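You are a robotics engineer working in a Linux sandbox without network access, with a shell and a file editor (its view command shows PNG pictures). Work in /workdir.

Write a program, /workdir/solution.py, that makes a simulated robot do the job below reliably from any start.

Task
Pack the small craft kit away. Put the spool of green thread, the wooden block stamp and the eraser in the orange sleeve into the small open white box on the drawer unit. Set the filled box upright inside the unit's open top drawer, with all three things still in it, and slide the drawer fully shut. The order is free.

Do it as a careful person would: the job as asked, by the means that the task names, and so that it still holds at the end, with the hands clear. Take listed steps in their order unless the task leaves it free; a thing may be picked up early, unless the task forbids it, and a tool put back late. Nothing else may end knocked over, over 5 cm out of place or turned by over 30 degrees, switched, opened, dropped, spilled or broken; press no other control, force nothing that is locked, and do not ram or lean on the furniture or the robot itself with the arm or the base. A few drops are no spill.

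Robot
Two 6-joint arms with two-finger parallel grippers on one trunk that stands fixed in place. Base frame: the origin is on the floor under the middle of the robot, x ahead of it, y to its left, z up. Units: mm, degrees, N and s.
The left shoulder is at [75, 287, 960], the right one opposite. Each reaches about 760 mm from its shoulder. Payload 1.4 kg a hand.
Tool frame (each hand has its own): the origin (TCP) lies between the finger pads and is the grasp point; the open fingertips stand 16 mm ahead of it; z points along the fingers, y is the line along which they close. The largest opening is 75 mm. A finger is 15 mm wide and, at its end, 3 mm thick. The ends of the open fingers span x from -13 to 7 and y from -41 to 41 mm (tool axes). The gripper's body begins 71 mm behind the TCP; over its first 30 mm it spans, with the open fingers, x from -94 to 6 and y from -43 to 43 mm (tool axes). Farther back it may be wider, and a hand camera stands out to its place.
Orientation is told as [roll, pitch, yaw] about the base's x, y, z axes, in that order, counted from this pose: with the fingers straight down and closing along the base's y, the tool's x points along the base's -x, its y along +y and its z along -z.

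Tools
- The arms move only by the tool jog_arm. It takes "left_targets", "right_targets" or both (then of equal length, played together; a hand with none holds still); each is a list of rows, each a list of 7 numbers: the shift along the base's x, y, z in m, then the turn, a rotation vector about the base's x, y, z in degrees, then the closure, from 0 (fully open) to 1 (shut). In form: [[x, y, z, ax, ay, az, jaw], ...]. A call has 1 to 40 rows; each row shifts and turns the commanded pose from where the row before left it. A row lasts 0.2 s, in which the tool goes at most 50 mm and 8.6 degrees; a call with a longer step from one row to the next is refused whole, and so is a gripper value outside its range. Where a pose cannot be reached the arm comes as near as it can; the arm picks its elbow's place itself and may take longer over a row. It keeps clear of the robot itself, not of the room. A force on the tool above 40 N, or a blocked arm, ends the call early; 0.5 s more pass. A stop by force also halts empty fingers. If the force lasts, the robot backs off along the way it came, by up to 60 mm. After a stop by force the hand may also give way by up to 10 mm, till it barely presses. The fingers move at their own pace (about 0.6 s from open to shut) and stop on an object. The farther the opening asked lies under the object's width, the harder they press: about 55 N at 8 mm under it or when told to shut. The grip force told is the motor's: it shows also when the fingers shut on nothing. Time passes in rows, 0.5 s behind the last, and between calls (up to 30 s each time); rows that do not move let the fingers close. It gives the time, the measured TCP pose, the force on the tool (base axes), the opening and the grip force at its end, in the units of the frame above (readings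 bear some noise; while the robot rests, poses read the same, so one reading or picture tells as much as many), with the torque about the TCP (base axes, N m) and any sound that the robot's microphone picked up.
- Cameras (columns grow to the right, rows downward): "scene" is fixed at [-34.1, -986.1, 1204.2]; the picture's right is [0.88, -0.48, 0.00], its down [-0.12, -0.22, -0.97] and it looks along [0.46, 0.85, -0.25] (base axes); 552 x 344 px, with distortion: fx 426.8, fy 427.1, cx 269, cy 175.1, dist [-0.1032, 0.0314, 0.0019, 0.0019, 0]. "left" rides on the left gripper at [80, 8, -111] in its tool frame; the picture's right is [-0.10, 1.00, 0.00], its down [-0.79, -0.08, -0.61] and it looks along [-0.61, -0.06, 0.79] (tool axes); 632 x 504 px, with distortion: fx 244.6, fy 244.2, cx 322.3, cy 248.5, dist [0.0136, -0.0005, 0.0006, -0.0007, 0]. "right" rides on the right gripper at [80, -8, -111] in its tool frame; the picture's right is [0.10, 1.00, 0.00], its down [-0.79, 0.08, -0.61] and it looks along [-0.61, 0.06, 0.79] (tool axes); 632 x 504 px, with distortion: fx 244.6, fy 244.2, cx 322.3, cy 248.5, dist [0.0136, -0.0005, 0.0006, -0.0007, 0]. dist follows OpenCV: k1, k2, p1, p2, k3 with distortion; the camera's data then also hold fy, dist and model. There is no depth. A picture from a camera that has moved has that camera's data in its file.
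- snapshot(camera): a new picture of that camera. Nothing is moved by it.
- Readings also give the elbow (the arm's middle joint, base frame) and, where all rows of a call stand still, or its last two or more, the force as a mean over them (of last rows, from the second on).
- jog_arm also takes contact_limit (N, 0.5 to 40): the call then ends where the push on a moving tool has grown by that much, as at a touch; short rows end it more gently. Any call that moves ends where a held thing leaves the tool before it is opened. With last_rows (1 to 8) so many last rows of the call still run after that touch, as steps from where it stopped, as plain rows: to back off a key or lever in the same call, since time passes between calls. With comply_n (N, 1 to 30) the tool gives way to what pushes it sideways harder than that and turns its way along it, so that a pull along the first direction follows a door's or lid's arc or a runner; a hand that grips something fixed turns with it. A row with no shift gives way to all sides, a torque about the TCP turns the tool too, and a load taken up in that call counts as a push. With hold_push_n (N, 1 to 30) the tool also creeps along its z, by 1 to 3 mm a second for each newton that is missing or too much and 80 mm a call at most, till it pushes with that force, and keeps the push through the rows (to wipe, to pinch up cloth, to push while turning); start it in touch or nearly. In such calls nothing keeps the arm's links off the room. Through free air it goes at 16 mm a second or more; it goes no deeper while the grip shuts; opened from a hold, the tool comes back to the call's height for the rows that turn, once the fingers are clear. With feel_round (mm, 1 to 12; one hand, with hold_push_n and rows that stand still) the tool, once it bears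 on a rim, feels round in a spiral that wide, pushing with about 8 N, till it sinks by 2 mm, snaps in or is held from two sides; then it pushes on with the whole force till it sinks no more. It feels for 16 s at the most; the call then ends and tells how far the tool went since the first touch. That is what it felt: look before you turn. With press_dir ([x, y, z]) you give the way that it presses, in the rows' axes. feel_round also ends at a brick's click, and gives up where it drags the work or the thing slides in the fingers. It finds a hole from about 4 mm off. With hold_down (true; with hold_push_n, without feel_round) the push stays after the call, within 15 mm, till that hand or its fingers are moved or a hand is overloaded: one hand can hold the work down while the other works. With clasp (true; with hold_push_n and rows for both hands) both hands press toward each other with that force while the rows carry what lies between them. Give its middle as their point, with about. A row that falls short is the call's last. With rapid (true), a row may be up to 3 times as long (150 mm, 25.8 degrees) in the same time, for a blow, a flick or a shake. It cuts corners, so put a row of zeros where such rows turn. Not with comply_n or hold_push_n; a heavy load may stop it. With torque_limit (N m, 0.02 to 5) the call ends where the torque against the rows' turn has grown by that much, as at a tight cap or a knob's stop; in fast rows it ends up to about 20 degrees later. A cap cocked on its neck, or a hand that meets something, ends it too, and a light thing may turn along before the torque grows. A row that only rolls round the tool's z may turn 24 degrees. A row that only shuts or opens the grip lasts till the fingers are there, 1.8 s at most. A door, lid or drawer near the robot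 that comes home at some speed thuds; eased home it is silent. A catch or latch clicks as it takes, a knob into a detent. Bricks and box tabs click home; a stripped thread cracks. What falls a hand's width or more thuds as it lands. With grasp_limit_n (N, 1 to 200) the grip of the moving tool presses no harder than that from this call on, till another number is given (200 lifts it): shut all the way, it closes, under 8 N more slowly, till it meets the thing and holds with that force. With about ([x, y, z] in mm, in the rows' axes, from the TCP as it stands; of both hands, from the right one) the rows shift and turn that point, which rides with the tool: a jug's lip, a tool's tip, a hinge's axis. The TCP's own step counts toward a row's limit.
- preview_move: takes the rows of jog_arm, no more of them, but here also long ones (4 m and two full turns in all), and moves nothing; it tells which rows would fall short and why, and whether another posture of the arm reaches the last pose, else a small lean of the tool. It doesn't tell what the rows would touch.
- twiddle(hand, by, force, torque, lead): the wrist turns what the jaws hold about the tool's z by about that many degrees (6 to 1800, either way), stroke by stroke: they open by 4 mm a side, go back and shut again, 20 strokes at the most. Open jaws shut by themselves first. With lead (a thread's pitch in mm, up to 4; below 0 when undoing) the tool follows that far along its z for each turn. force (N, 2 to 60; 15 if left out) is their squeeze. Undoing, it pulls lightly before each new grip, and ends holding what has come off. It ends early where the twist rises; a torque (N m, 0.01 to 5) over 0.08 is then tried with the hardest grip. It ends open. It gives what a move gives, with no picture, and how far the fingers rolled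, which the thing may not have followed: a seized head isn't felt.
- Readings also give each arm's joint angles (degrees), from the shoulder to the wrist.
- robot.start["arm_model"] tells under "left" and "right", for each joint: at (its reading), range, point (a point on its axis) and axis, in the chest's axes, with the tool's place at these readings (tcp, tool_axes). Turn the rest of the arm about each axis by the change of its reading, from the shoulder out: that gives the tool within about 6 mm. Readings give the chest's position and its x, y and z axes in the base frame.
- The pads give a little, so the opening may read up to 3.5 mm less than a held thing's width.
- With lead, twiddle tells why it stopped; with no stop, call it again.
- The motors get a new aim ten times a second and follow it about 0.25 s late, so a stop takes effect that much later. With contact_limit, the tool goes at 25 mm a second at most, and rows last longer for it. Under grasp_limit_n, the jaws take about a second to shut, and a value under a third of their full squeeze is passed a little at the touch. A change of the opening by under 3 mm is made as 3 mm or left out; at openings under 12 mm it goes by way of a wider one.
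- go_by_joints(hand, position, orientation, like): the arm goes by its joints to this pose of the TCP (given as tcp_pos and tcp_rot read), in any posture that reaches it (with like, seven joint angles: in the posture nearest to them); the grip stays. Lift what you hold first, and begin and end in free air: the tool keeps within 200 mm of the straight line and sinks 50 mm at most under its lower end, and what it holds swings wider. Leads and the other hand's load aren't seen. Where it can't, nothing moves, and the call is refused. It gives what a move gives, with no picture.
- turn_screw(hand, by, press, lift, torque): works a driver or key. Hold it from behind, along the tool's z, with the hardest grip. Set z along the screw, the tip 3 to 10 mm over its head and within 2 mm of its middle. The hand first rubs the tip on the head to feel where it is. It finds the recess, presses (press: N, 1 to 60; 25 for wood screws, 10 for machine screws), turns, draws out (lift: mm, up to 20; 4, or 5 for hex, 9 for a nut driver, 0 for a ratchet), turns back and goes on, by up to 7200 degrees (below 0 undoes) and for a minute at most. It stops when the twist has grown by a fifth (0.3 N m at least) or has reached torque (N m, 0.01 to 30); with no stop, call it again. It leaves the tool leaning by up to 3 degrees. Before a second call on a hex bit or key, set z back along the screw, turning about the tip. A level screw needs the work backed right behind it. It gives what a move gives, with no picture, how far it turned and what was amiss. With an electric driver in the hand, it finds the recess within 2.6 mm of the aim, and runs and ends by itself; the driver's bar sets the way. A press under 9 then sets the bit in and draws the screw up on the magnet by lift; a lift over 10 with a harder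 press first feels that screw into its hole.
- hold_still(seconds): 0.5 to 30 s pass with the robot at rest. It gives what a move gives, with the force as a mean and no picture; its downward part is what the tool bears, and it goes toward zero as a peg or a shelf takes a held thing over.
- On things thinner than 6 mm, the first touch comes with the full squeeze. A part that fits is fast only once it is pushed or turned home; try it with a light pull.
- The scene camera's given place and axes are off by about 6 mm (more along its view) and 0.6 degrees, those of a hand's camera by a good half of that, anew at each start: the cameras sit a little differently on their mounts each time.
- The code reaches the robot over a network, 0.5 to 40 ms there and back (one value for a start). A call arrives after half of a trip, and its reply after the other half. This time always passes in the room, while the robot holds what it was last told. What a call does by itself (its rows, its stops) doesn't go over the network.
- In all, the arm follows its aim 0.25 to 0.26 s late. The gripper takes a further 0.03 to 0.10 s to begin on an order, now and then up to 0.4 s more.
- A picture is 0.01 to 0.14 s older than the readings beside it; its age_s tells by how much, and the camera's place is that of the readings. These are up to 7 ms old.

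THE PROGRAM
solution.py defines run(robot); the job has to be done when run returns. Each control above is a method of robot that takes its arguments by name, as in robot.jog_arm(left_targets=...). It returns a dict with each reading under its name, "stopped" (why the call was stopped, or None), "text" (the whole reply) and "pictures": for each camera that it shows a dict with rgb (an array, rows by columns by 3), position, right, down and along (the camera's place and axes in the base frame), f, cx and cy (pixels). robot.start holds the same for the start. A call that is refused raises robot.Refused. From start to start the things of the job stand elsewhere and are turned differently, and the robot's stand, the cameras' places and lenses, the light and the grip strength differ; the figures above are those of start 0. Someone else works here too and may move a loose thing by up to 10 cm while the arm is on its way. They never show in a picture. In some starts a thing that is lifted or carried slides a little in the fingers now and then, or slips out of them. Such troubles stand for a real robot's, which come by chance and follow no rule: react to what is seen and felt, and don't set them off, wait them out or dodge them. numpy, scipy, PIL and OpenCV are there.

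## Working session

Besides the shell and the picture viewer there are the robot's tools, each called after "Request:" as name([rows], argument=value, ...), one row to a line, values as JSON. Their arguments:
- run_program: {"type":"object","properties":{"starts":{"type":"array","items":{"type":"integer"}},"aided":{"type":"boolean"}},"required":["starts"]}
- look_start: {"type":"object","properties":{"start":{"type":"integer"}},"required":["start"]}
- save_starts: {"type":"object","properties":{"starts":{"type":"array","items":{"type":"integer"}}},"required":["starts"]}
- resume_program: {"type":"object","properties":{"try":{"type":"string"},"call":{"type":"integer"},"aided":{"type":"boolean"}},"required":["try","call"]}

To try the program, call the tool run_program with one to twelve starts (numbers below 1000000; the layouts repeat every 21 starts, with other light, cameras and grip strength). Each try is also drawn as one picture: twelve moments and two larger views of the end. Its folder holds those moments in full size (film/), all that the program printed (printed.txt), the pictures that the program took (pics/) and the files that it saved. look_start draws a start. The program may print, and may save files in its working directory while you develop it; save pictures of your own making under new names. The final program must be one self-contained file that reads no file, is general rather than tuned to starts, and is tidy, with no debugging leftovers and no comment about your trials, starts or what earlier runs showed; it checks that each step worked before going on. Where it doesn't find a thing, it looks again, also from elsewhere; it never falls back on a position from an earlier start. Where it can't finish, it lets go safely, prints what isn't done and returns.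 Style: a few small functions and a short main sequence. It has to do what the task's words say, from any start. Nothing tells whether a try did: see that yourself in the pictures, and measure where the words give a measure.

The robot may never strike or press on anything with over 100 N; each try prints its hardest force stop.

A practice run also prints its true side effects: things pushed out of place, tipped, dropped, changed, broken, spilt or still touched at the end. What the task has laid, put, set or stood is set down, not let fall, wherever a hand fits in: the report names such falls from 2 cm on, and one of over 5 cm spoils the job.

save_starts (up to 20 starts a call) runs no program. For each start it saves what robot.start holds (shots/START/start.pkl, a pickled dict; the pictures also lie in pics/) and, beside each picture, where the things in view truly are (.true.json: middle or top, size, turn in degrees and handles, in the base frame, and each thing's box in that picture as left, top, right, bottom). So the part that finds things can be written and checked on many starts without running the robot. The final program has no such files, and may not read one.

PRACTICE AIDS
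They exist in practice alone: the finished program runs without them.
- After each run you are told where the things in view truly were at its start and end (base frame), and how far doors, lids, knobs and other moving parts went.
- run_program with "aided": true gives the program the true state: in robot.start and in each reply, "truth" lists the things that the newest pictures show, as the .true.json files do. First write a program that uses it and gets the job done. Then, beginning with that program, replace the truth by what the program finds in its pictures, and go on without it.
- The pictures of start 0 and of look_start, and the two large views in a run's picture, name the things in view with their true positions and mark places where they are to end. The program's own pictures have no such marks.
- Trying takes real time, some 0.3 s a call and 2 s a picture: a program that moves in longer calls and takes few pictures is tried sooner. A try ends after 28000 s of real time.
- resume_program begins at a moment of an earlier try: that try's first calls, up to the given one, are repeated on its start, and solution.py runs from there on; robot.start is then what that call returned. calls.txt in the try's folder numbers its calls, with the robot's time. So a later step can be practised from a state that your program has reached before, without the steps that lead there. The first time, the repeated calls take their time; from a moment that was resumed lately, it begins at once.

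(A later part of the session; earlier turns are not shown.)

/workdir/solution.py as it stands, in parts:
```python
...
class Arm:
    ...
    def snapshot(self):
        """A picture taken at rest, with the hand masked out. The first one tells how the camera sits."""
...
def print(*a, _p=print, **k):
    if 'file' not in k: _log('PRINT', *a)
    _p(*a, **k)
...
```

View /workdir/viz/a.png

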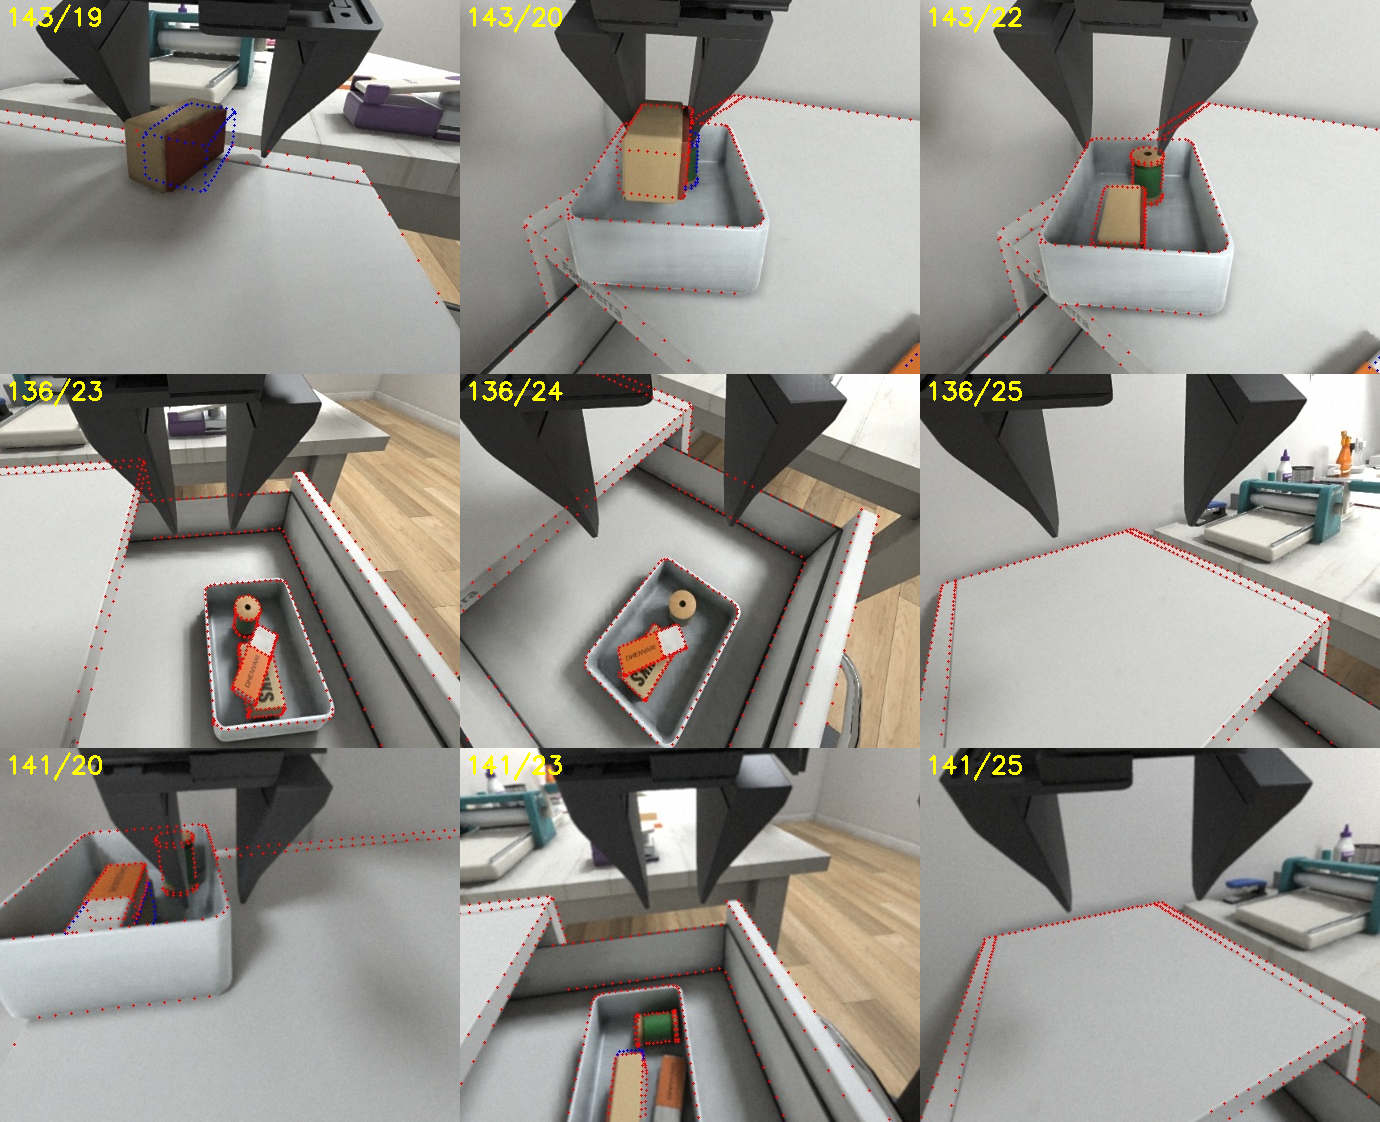

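```bash
cd /workdir && for s in 141:20:22 128:19:21; do IFS=: read a b c <<<$s; sed -n "/LOOK $b /,/LOOK $c /p" runs/015_start$a/log.txt | sed -e 's/  */ /g; s/ sta[+-].*//' | cut -c1-150; done; python - <<'E'
import cv2,numpy as np
L=[(132,1),(132,2),(132,3),(141,21),(141,22),(128,19),(128,20),(145,24),(145,27)]
ims=[]
for s,n in L:
    im=cv2.imread(f'runs/015_start{s}/look{n:02d}.jpg'); im=im[130:504,100:560].copy(); cv2.putText(im,f'{s}/{n}',(5,25),0,.8,(0,255,255),2); ims.append(im)
cv2.imwrite('viz/a.png',np.vstack([np.hstack(ims[i:i+3]) for i in (0,3,6)]))
E
```

```text
[ 191| 296] LOOK 20 l (88,68,34 t25 h90) corr[ 0.6 -1.8 0.6 0. 0. -0.1] box+[7 6 7](41,87,22 y90)e(-0,3,0 y0)
[ 193| 298] #122 jog l n1 d[1.7 6.6 8.7] r2 -> [413.3 528.5 815.3] F[ 8.7 2.6 -2. ] gap 30.5 
[ 194| 300] #123 jog l n3 d[0. 0. 0.] r0 -> [413. 528.5 815.3] F[3.3 2. 0.1] gap 2.4 
[ 196| 303] #124 jog l n5 d[-0.3 -2.4 83.9] r1 -> [413.5 527.7 892.1] F[ 1.1 -0.7 -4.9] gap 2.4 
[ 204| 318] #125 jog l n40 d[ -91. -208.3 2.4] r157 -> [320.5 322. 903.8] F[ 4.1 2.5 -0.6] gap 2.4 
[ 206| 322] #126 jog l n6 d[-12.4 -30.7 -16. ] r23 -> [306. 291.9 892. ] F[0. 0.9 0.5] gap 2.4 
[ 207| 324] #127 jog l n1 d[6.4 0.5 1.6] r3 -> [311. 291. 889.2] F[-0.9 0.4 -2.7] gap 2.4 
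[ 208| 329] LOOK 21 l (-154,-31,114 t26 h-91) corr[-4.9 -2.8 5.8 -1. 0.1 -0.3] box+[8 7 6](-104,-49,95 y91)e(2,2,-1 y2)
[ 210| 332] #130 jog l n1 d[-1.2 6.8 -1.3] r2 -> [307.8 296.9 888.2] F[-3.4 -2.8 -2.2] gap 2.4 
[ 211| 333] #131 jog l n1 d[6.4 1.7 8.7] r3 -> [312.5 298.1 893.4] F[-0.6 -0.8 -3.4] gap 2.4 
[ 215| 340] #132 jog l n20 d[ -3.6 -1. -200.2] r2 -> [310.6 298.5 699.7] F[-1. -0.7 1.5] gap 2.4 
[ 215| 340] lower to (-149,-26,-76 t26 h-91) left [-0.1 -0.8 -0.3 0.2 -0.3 -0.2]
[ 216| 345] LOOK 22 l (-151,-27,-73 t25 h-92) corr[-2.2 -2. 3. 1.1 0. -0.5] box+[8 7 6](-100,-45,-93 y90)e(1,2,-1 y2)
[ 146| 247] LOOK 19 l (98,86,32 t35 h55) corr[-2. 0.3 -1.6 0. 0.2 -0.4] box+[8 7 8](145,61,22 y55)e(0,2,0 y-0)
[ 148| 248] #102 jog l n1 d[ 4.9 3.5 -6.9] r1 -> [480. 484.7 815.1] F[-5.5 -2.4 -0.6] gap 30.9 
[ 150| 250] #103 jog l n3 d[0. 0. 0.] r0 -> [480.9 484. 815.4] F[-5.1 -1.3 0.8] gap 2.4 
[ 151| 253] #104 jog l n5 d[-0.5 -0.1 92.4] r1 -> [474. 480.6 889.8] F[-0.9 0.4 -4.1] gap 2.6 
[ 158| 265] #105 jog l n33 d[ -53.6 -198.4 -8.9] r130 -> [425.8 289.4 897.4] F[-1.3 0.1 1. ] gap 2.4 
[ 159| 267] #106 jog l n2 d[-2.8 -3.1 2.5] r4 -> [420.8 285. 891.8] F[ 2.4 1.4 -2. ] gap 2.4 
[ 160| 274] LOOK 20 l (-81,-10,113 t33 h-75) corr[-0.8 2. 2.3 1.1 1.2 0.1] box+[9 8 7](-126,-27,96 y105)e(2,2,0 y0)
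[ 166| 282] #109 jog l n20 d[ 2.7 -2. -199.3] r1 -> [420.9 284.1 698.1] F[-2.9 -0.4 1.2] gap 2.4 
[ 166| 282] lower to (-79,-13,-81 t33 h-75) left [ 2.5 -1.7 0.5 -0.4 -0.3 0.3]
[ 167| 282] #110 jog l n1 d[2.9 2.4 0.4] r1 -> [425.1 284.7 698.9] F[-2.7 -0.7 1.9] gap 2.4 
[ 168| 291] LOOK 21 l (-80,-14,-79 t32 h-75) corr[-1.3 0.2 1.7 0.6 -0.6 -0. ] box+[9 8 7](-124,-30,-96 y104)e(2,4,-1 y-1)
```

View /workdir/viz/a.png

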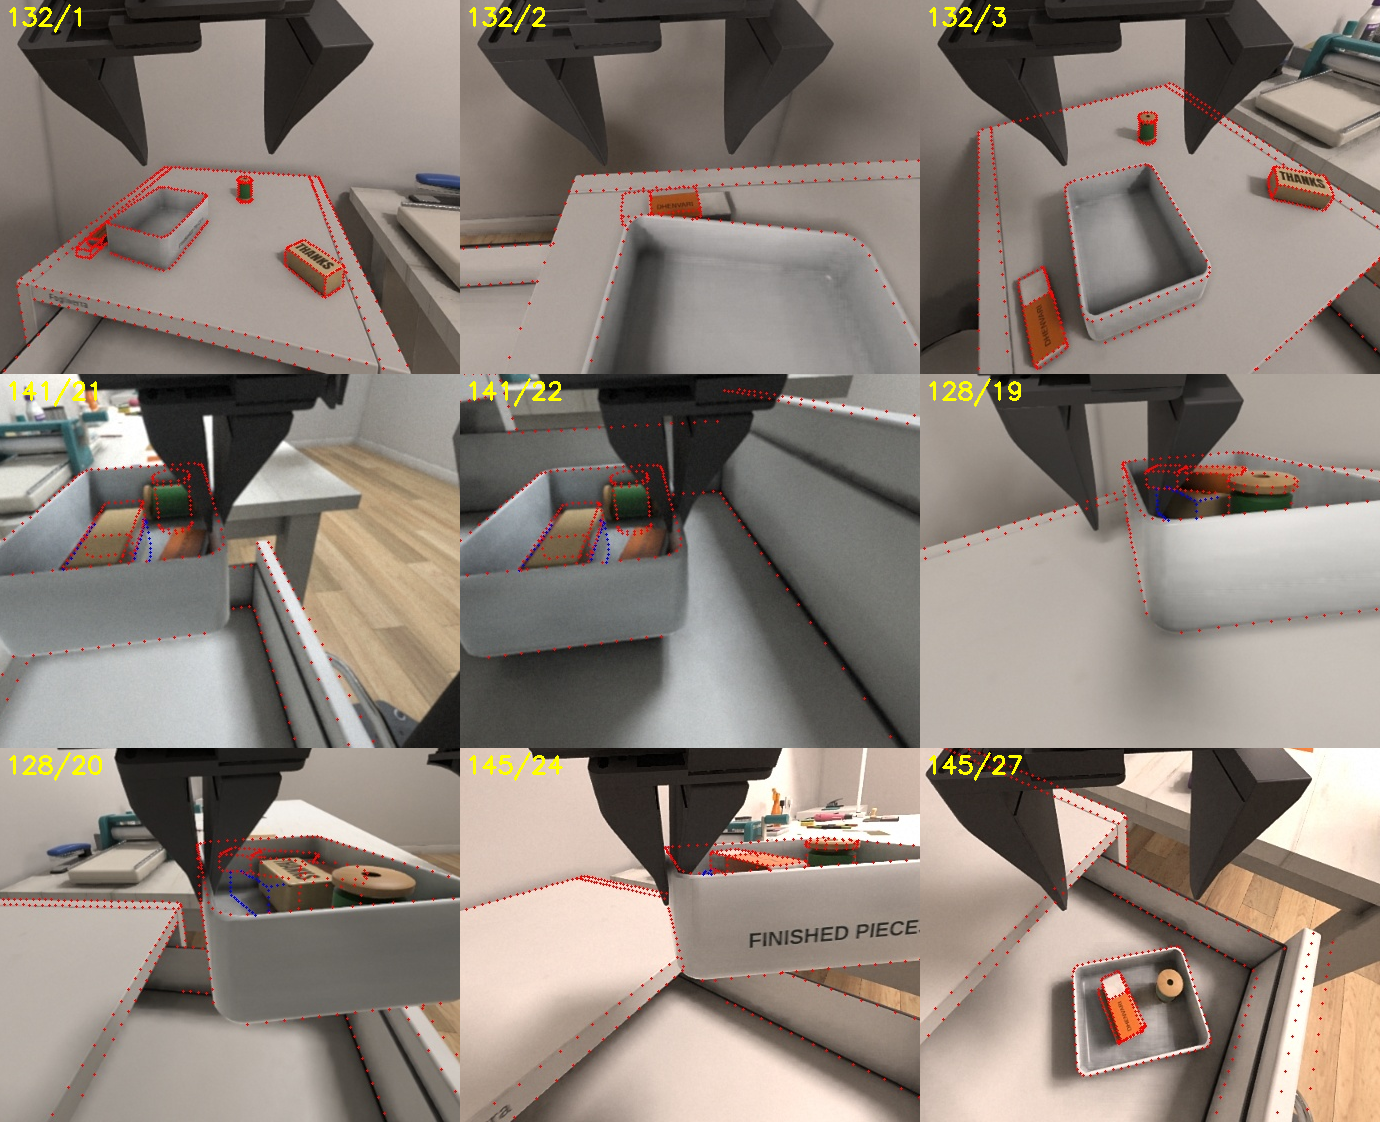

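```bash
cd /workdir && sed -n 119,126p runs/015_start141/calls.txt | cut -c1-200; cat > /tmp/exp_head.py <<'E'
import numpy as np
from scipy.spatial.transform import Rotation as R
def show(robot,tag):
    r=robot.snapshot(camera='left'); tr=r['truth']; tr=tr['things'] if isinstance(tr,dict) and 'things' in tr else tr
    tr={t['name']:t for t in tr} if isinstance(tr,list) else tr
    b=np.array(tr['storage box']['centre'])
    print(tag,'box',b.round(1),tr['storage box']['yaw'],*[(n[:7],(np.array(tr[n]['centre'])-b).round(1).tolist()) for n in('thread spool','wood block stamp','eraser') if n in tr])
def rows(robot,step,jaw,n,**k): return robot.jog_arm(left_targets=[[*map(float,step),jaw]]*n,**k)
Z=[0]*6
E
cat /tmp/exp_head.py > solution.py; cat >> solution.py <<'E'
def run(robot):
    show(robot,'before')
    rows(robot,Z,1.,3); show(robot,'closed')
    rows(robot,[0,0,.017,0,0,0],1.,5); show(robot,'lifted')
E
```

```text
119 189.9 s jog_arm
120 190.9 s hold_still
121 191.0 s snapshot
122 192.7 s jog_arm
123 194.1 s jog_arm
124 195.6 s jog_arm
125 204.3 s jog_arm
126 206.0 s jog_arm
```

Request:
resume_program(try="runs/015_start141", call=122, aided=true)

```text
start 141: the program ran to its end; ended at 196 s after 5 calls; force stops 0; side effects: keepsake box is still touched; picture: runs/016_start141/film.png
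truly, at the start (base frame, mm): thread spool middle [585.0, 573.0, 801.0], turned 62.0 degrees; storage box middle [366.0, 508.0, 802.0], turned 137.0 degrees; wood block stamp middle [528.0, 343.0, 793.0], turned 100.0 degrees; eraser middle [482.0, 580.0, 786.0], turned 121.0 degrees; top craft drawer unit drawer inside top [368.0, 397.0, 649.0], turned -45.0 degrees; top craft drawer unit drawer middle [310.0, 338.0, 680.0], slid to 240.0 (shut 0.0, open 335.0); orange card strip middle [718.0, -46.0, 760.0], its own corners [[690.0, -114.0, 760.0], [780.0, -7.0, 760.0], [745.0, 22.0, 760.0], [655.0, -85.0, 760.0]], 100% lying open; punch plunger middle [558.0, 91.0, 800.0], slid to -0.0 (shut 0.0, open 16.0)
truly, at the end (base frame, mm): thread spool middle [352.0, 542.0, 872.0], turned 128.0 degrees; storage box middle [368.0, 516.0, 876.0], turned 135.0 degrees; wood block stamp middle [368.0, 481.0, 874.0], turned 133.0 degrees; eraser middle [358.0, 469.0, 899.0], turned -45.0 degrees; top craft drawer unit drawer inside top [368.0, 397.0, 649.0], turned -45.0 degrees; top craft drawer unit drawer middle [310.0, 338.0, 680.0], slid to 240.0 (shut 0.0, open 335.0); second craft drawer unit drawer middle [480.0, 508.0, 557.0], slid to 0.0 (shut 0.0, open 335.0); punch plunger middle [558.0, 91.0, 800.0], slid to -0.0 (shut 0.0, open 16.0)
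truly, parts that move: top craft drawer unit drawer slides from 0 (shut) to 335 (open) mm: 240 at the start, 240 to 240 on the way, 240 at the end; punch plunger slides from 0 (shut) to 16 (open) mm: -0 at the start, -0 to -0 on the way, -0 at the end; punch lever turns from -9 (shut) to 2 (open) degrees: -9 at the start, -9 to -9 on the way, -9 at the end; second craft drawer unit drawer slides from 0 (shut) to 335 (open) mm: 0 at the start, 0 to 0 on the way, 0 at the end; stapler arm turns from 0 (shut) to 9 (open) degrees: -0 at the start, -0 to -0 on the way, -0 at the end; third craft drawer unit drawer slides from 0 (shut) to 335 (open) mm: 0 at the start, 0 to 0 on the way, 0 at the end; press crank turns from 0 (shut) to 360 (open) degrees: 0 at the start, 0 to 0 on the way, 0 at the end; press roller turns from 0 (shut) to 360 (open) degrees: 0 at the start, 0 to 0 on the way, 0 at the end
before box [366. 514. 802.] 135.0 ('thread ', [-7.0, 42.0, 3.0]) ('wood bl', [12.0, -22.0, -5.0]) ('eraser', [18.0, -24.0, 15.0])
closed box [367. 515. 803.] 135.0 ('thread ', [-7.0, 42.0, 3.0]) ('wood bl', [12.0, -22.0, -5.0]) ('eraser', [18.0, -24.0, 14.0])
lifted box [368. 516. 876.] 135.0 ('thread ', [-16.0, 26.0, -4.0]) ('wood bl', [0.0, -35.0, -2.0]) ('eraser', [-10.0, -47.0, 23.0])
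```

```bash
cd /workdir && cat /tmp/exp_head.py > solution.py; cat >> solution.py <<'E'
def run(robot):
    rows(robot,Z,1.,3); show(robot,'closed')
    for k in range(9):
        r=rows(robot,[0,0,.005,0,0,0],1.,2); show(robot,f'{r["left_tcp_pos"]} {r["left_tcp_rot"]} {r["left_finger_gap"]} {r["stopped"]}')
E
```

```text
(no output)
```

Request:
resume_program(try="runs/015_start141", call=122, aided=true)

```text
start 141: the program ran to its end; ended at 203 s after 20 calls; force stops 0; side effects: keepsake box is still touched; picture: runs/017_start141/film.png
truly, at the start (base frame, mm): thread spool middle [585.0, 573.0, 801.0], turned 62.0 degrees; storage box middle [366.0, 508.0, 802.0], turned 137.0 degrees; wood block stamp middle [528.0, 343.0, 793.0], turned 100.0 degrees; eraser middle [482.0, 580.0, 786.0], turned 121.0 degrees; top craft drawer unit drawer inside top [368.0, 397.0, 649.0], turned -45.0 degrees; top craft drawer unit drawer middle [310.0, 338.0, 680.0], slid to 240.0 (shut 0.0, open 335.0); orange card strip middle [718.0, -46.0, 760.0], its own corners [[690.0, -114.0, 760.0], [780.0, -7.0, 760.0], [745.0, 22.0, 760.0], [655.0, -85.0, 760.0]], 100% lying open; punch plunger middle [558.0, 91.0, 800.0], slid to -0.0 (shut 0.0, open 16.0)
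truly, at the end (base frame, mm): thread spool middle [360.0, 558.0, 886.0], turned 117.0 degrees; storage box middle [367.0, 516.0, 883.0], turned 135.0 degrees; wood block stamp middle [379.0, 495.0, 878.0], turned 133.0 degrees; eraser middle [385.0, 493.0, 897.0], turned -47.0 degrees; top craft drawer unit drawer inside top [368.0, 397.0, 649.0], turned -45.0 degrees; top craft drawer unit drawer middle [310.0, 338.0, 680.0], slid to 240.0 (shut 0.0, open 335.0); second craft drawer unit drawer middle [480.0, 508.0, 557.0], slid to 0.0 (shut 0.0, open 335.0); orange card strip middle [718.0, -46.0, 760.0], its own corners [[690.0, -114.0, 760.0], [780.0, -7.0, 760.0], [745.0, 22.0, 760.0], [655.0, -85.0, 760.0]], 100% lying open; punch plunger middle [558.0, 91.0, 800.0], slid to -0.0 (shut 0.0, open 16.0)
truly, parts that move: top craft drawer unit drawer slides from 0 (shut) to 335 (open) mm: 240 at the start, 240 to 240 on the way, 240 at the end; punch plunger slides from 0 (shut) to 16 (open) mm: -0 at the start, -0 to -0 on the way, -0 at the end; second craft drawer unit drawer slides from 0 (shut) to 335 (open) mm: 0 at the start, 0 to 0 on the way, 0 at the end; third craft drawer unit drawer slides from 0 (shut) to 335 (open) mm: 0 at the start, 0 to 0 on the way, 0 at the end
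closed box [367. 515. 803.] 135.0 ('thread ', [-7.0, 41.0, 3.0]) ('wood bl', [12.0, -22.0, -5.0]) ('eraser', [18.0, -24.0, 14.0])
[412.3, 528.3, 818.0] [5.9, -27.9, 131.3] 2.4 None box [366. 515. 805.] 135.0 ('thread ', [-7.0, 42.0, 3.0]) ('wood bl', [13.0, -22.0, -5.0]) ('eraser', [18.0, -24.0, 14.0])
[412.4, 528.3, 828.4] [5.9, -27.9, 131.3] 2.4 None box [366. 515. 815.] 135.0 ('thread ', [-7.0, 42.0, 3.0]) ('wood bl', [12.0, -22.0, -5.0]) ('eraser', [18.0, -24.0, 14.0])
[412.8, 528.2, 839.0] [5.8, -27.9, 131.3] 2.4 None box [367. 515. 826.] 135.0 ('thread ', [-7.0, 42.0, 3.0]) ('wood bl', [12.0, -22.0, -5.0]) ('eraser', [17.0, -24.0, 14.0])
[412.8, 528.5, 847.4] [5.9, -27.9, 131.3] 2.4 None box [367. 515. 834.] 135.0 ('thread ', [-7.0, 42.0, 3.0]) ('wood bl', [12.0, -22.0, -5.0]) ('eraser', [18.0, -23.0, 14.0])
[413.3, 528.3, 858.6] [5.8, -27.9, 131.3] 2.4 None box [367. 515. 845.] 135.0 ('thread ', [-7.0, 42.0, 3.0]) ('wood bl', [12.0, -21.0, -5.0]) ('eraser', [18.0, -23.0, 14.0])
[413.7, 528.4, 868.3] [5.9, -27.9, 131.3] 2.4 None box [367. 515. 854.] 135.0 ('thread ', [-7.0, 42.0, 4.0]) ('wood bl', [12.0, -21.0, -5.0]) ('eraser', [18.0, -23.0, 15.0])
[414.0, 529.0, 878.1] [5.9, -27.9, 131.3] 2.4 None box [368. 516. 864.] 135.0 ('thread ', [-7.0, 42.0, 4.0]) ('wood bl', [12.0, -22.0, -5.0]) ('eraser', [18.0, -24.0, 15.0])
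[414.1, 528.7, 888.4] [6.0, -27.9, 131.3] 2.4 None box [367. 516. 874.] 135.0 ('thread ', [-6.0, 42.0, 4.0]) ('wood bl', [13.0, -22.0, -5.0]) ('eraser', [18.0, -24.0, 15.0])
[413.4, 529.4, 896.9] [5.8, -27.8, 131.5] 2.4 None box [367. 516. 883.] 135.0 ('thread ', [-7.0, 42.0, 3.0]) ('wood bl', [12.0, -21.0, -5.0]) ('eraser', [18.0, -23.0, 14.0])
```

```bash
cd /workdir && cat /tmp/exp_head.py > solution.py; cat >> solution.py <<'E'
def run(robot):
    rows(robot,Z,1.,3)
    for v in 8,11,14,17,22:
        n=round(88/v)
        r=rows(robot,[0,0,v/1000,0,0,0],1.,n); show(robot,f'up {v} {r["stopped"]}')
        r=rows(robot,[0,0,-v/2000,0,0,0],1.,2*n); show(robot,f'down')
E
```

```text
(no output)
```

Request:
resume_program(try="runs/015_start141", call=122, aided=true)

```text
start 141: the program ran to its end; ended at 221 s after 21 calls; force stops 0; side effects: keepsake box is still touched; picture: runs/018_start141/film.png
truly, at the start (base frame, mm): thread spool middle [585.0, 573.0, 801.0], turned 62.0 degrees; storage box middle [366.0, 508.0, 802.0], turned 137.0 degrees; wood block stamp middle [528.0, 343.0, 793.0], turned 100.0 degrees; eraser middle [482.0, 580.0, 786.0], turned 121.0 degrees; top craft drawer unit drawer inside top [368.0, 397.0, 649.0], turned -45.0 degrees; top craft drawer unit drawer middle [310.0, 338.0, 680.0], slid to 240.0 (shut 0.0, open 335.0); orange card strip middle [718.0, -46.0, 760.0], its own corners [[690.0, -114.0, 760.0], [780.0, -7.0, 760.0], [745.0, 22.0, 760.0], [655.0, -85.0, 760.0]], 100% lying open; punch plunger middle [558.0, 91.0, 800.0], slid to -0.0 (shut 0.0, open 16.0)
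truly, at the end (base frame, mm): thread spool middle [363.0, 560.0, 813.0], turned 118.0 degrees; storage box middle [370.0, 519.0, 810.0], turned 135.0 degrees; wood block stamp middle [382.0, 497.0, 805.0], turned 133.0 degrees; eraser middle [388.0, 495.0, 824.0], turned -46.0 degrees; top craft drawer unit drawer inside top [368.0, 397.0, 649.0], turned -45.0 degrees; top craft drawer unit drawer middle [310.0, 338.0, 680.0], slid to 240.0 (shut 0.0, open 335.0); second craft drawer unit drawer middle [480.0, 508.0, 557.0], slid to 0.0 (shut 0.0, open 335.0); third craft drawer unit drawer middle [480.0, 508.0, 435.0], slid to 0.0 (shut 0.0, open 335.0); orange card strip middle [718.0, -46.0, 760.0], its own corners [[690.0, -114.0, 760.0], [780.0, -7.0, 760.0], [745.0, 22.0, 760.0], [655.0, -85.0, 760.0]], 100% lying open; punch plunger middle [558.0, 91.0, 800.0], slid to -0.0 (shut 0.0, open 16.0)
truly, parts that move: top craft drawer unit drawer slides from 0 (shut) to 335 (open) mm: 240 at the start, 240 to 240 on the way, 240 at the end; punch plunger slides from 0 (shut) to 16 (open) mm: -0 at the start, -0 to -0 on the way, -0 at the end; second craft drawer unit drawer slides from 0 (shut) to 335 (open) mm: 0 at the start, 0 to 0 on the way, 0 at the end; third craft drawer unit drawer slides from 0 (shut) to 335 (open) mm: 0 at the start, 0 to 0 on the way, 0 at the end
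up 8 None box [367. 516. 882.] 135.0 ('thread ', [-8.0, 42.0, 3.0]) ('wood bl', [12.0, -22.0, -5.0]) ('eraser', [17.0, -24.0, 14.0])
down box [370. 518. 809.] 135.0 ('thread ', [-7.0, 42.0, 4.0]) ('wood bl', [12.0, -22.0, -5.0]) ('eraser', [18.0, -24.0, 15.0])
up 11 None box [367. 516. 881.] 135.0 ('thread ', [-7.0, 42.0, 3.0]) ('wood bl', [12.0, -21.0, -5.0]) ('eraser', [18.0, -23.0, 14.0])
down box [370. 519. 810.] 135.0 ('thread ', [-7.0, 41.0, 3.0]) ('wood bl', [13.0, -22.0, -5.0]) ('eraser', [18.0, -24.0, 14.0])
up 14 None box [368. 517. 879.] 135.0 ('thread ', [-7.0, 42.0, 3.0]) ('wood bl', [12.0, -22.0, -5.0]) ('eraser', [17.0, -24.0, 14.0])
down box [371. 519. 810.] 135.0 ('thread ', [-7.0, 42.0, 3.0]) ('wood bl', [12.0, -22.0, -5.0]) ('eraser', [17.0, -24.0, 14.0])
up 17 None box [367. 517. 878.] 135.0 ('thread ', [-7.0, 42.0, 3.0]) ('wood bl', [12.0, -22.0, -5.0]) ('eraser', [18.0, -24.0, 14.0])
down box [370. 518. 809.] 135.0 ('thread ', [-7.0, 42.0, 3.0]) ('wood bl', [12.0, -21.0, -5.0]) ('eraser', [17.0, -23.0, 14.0])
up 22 None box [368. 517. 882.] 135.0 ('thread ', [-8.0, 42.0, 4.0]) ('wood bl', [12.0, -22.0, -5.0]) ('eraser', [17.0, -24.0, 15.0])
down box [370. 519. 810.] 135.0 ('thread ', [-7.0, 41.0, 3.0]) ('wood bl', [12.0, -22.0, -5.0]) ('eraser', [18.0, -24.0, 14.0])
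```

```bash
cd /workdir && ls && wc -l parts/*.py && cat build.py && cat ed.py
```

```text
build.py
core.py
debug.py
dev.py
devfit.py
dv.py
ed.py
exp1.py
kin.py
lg.sh
lib0.py
m.py
parts
pics
rp.py
runs
shots
sim_plan.py
sm.py
solution.py
start0
tools_mont.py
tools_sum.py
viz
  224 parts/p1_shapes.py
  191 parts/p2_vision.py
  266 parts/p3_arm.py
  235 parts/p4_kit.py
  272 parts/p5_plan.py
  285 parts/p6_task.py
 1473 total
import glob,sys
core=''.join(open(f).read() for f in sorted(glob.glob('/workdir/parts/p*.py')))
open('/workdir/core.py','w').write(core)
if len(sys.argv)>1:
    open('/workdir/solution.py','w').write(core+''.join('\n'+open(f).read() for f in sys.argv[1:] if f!='final'))
def sub(f,a,b,n=1):
    f='/workdir/parts/'+{1:'p1_shapes',2:'p2_vision',3:'p3_arm',4:'p4_kit',5:'p5_plan',6:'p6_task'}[f]+'.py'
    s=open(f).read(); assert a in s,(f,a); open(f,'w').write(s.replace(a,b,n))
```

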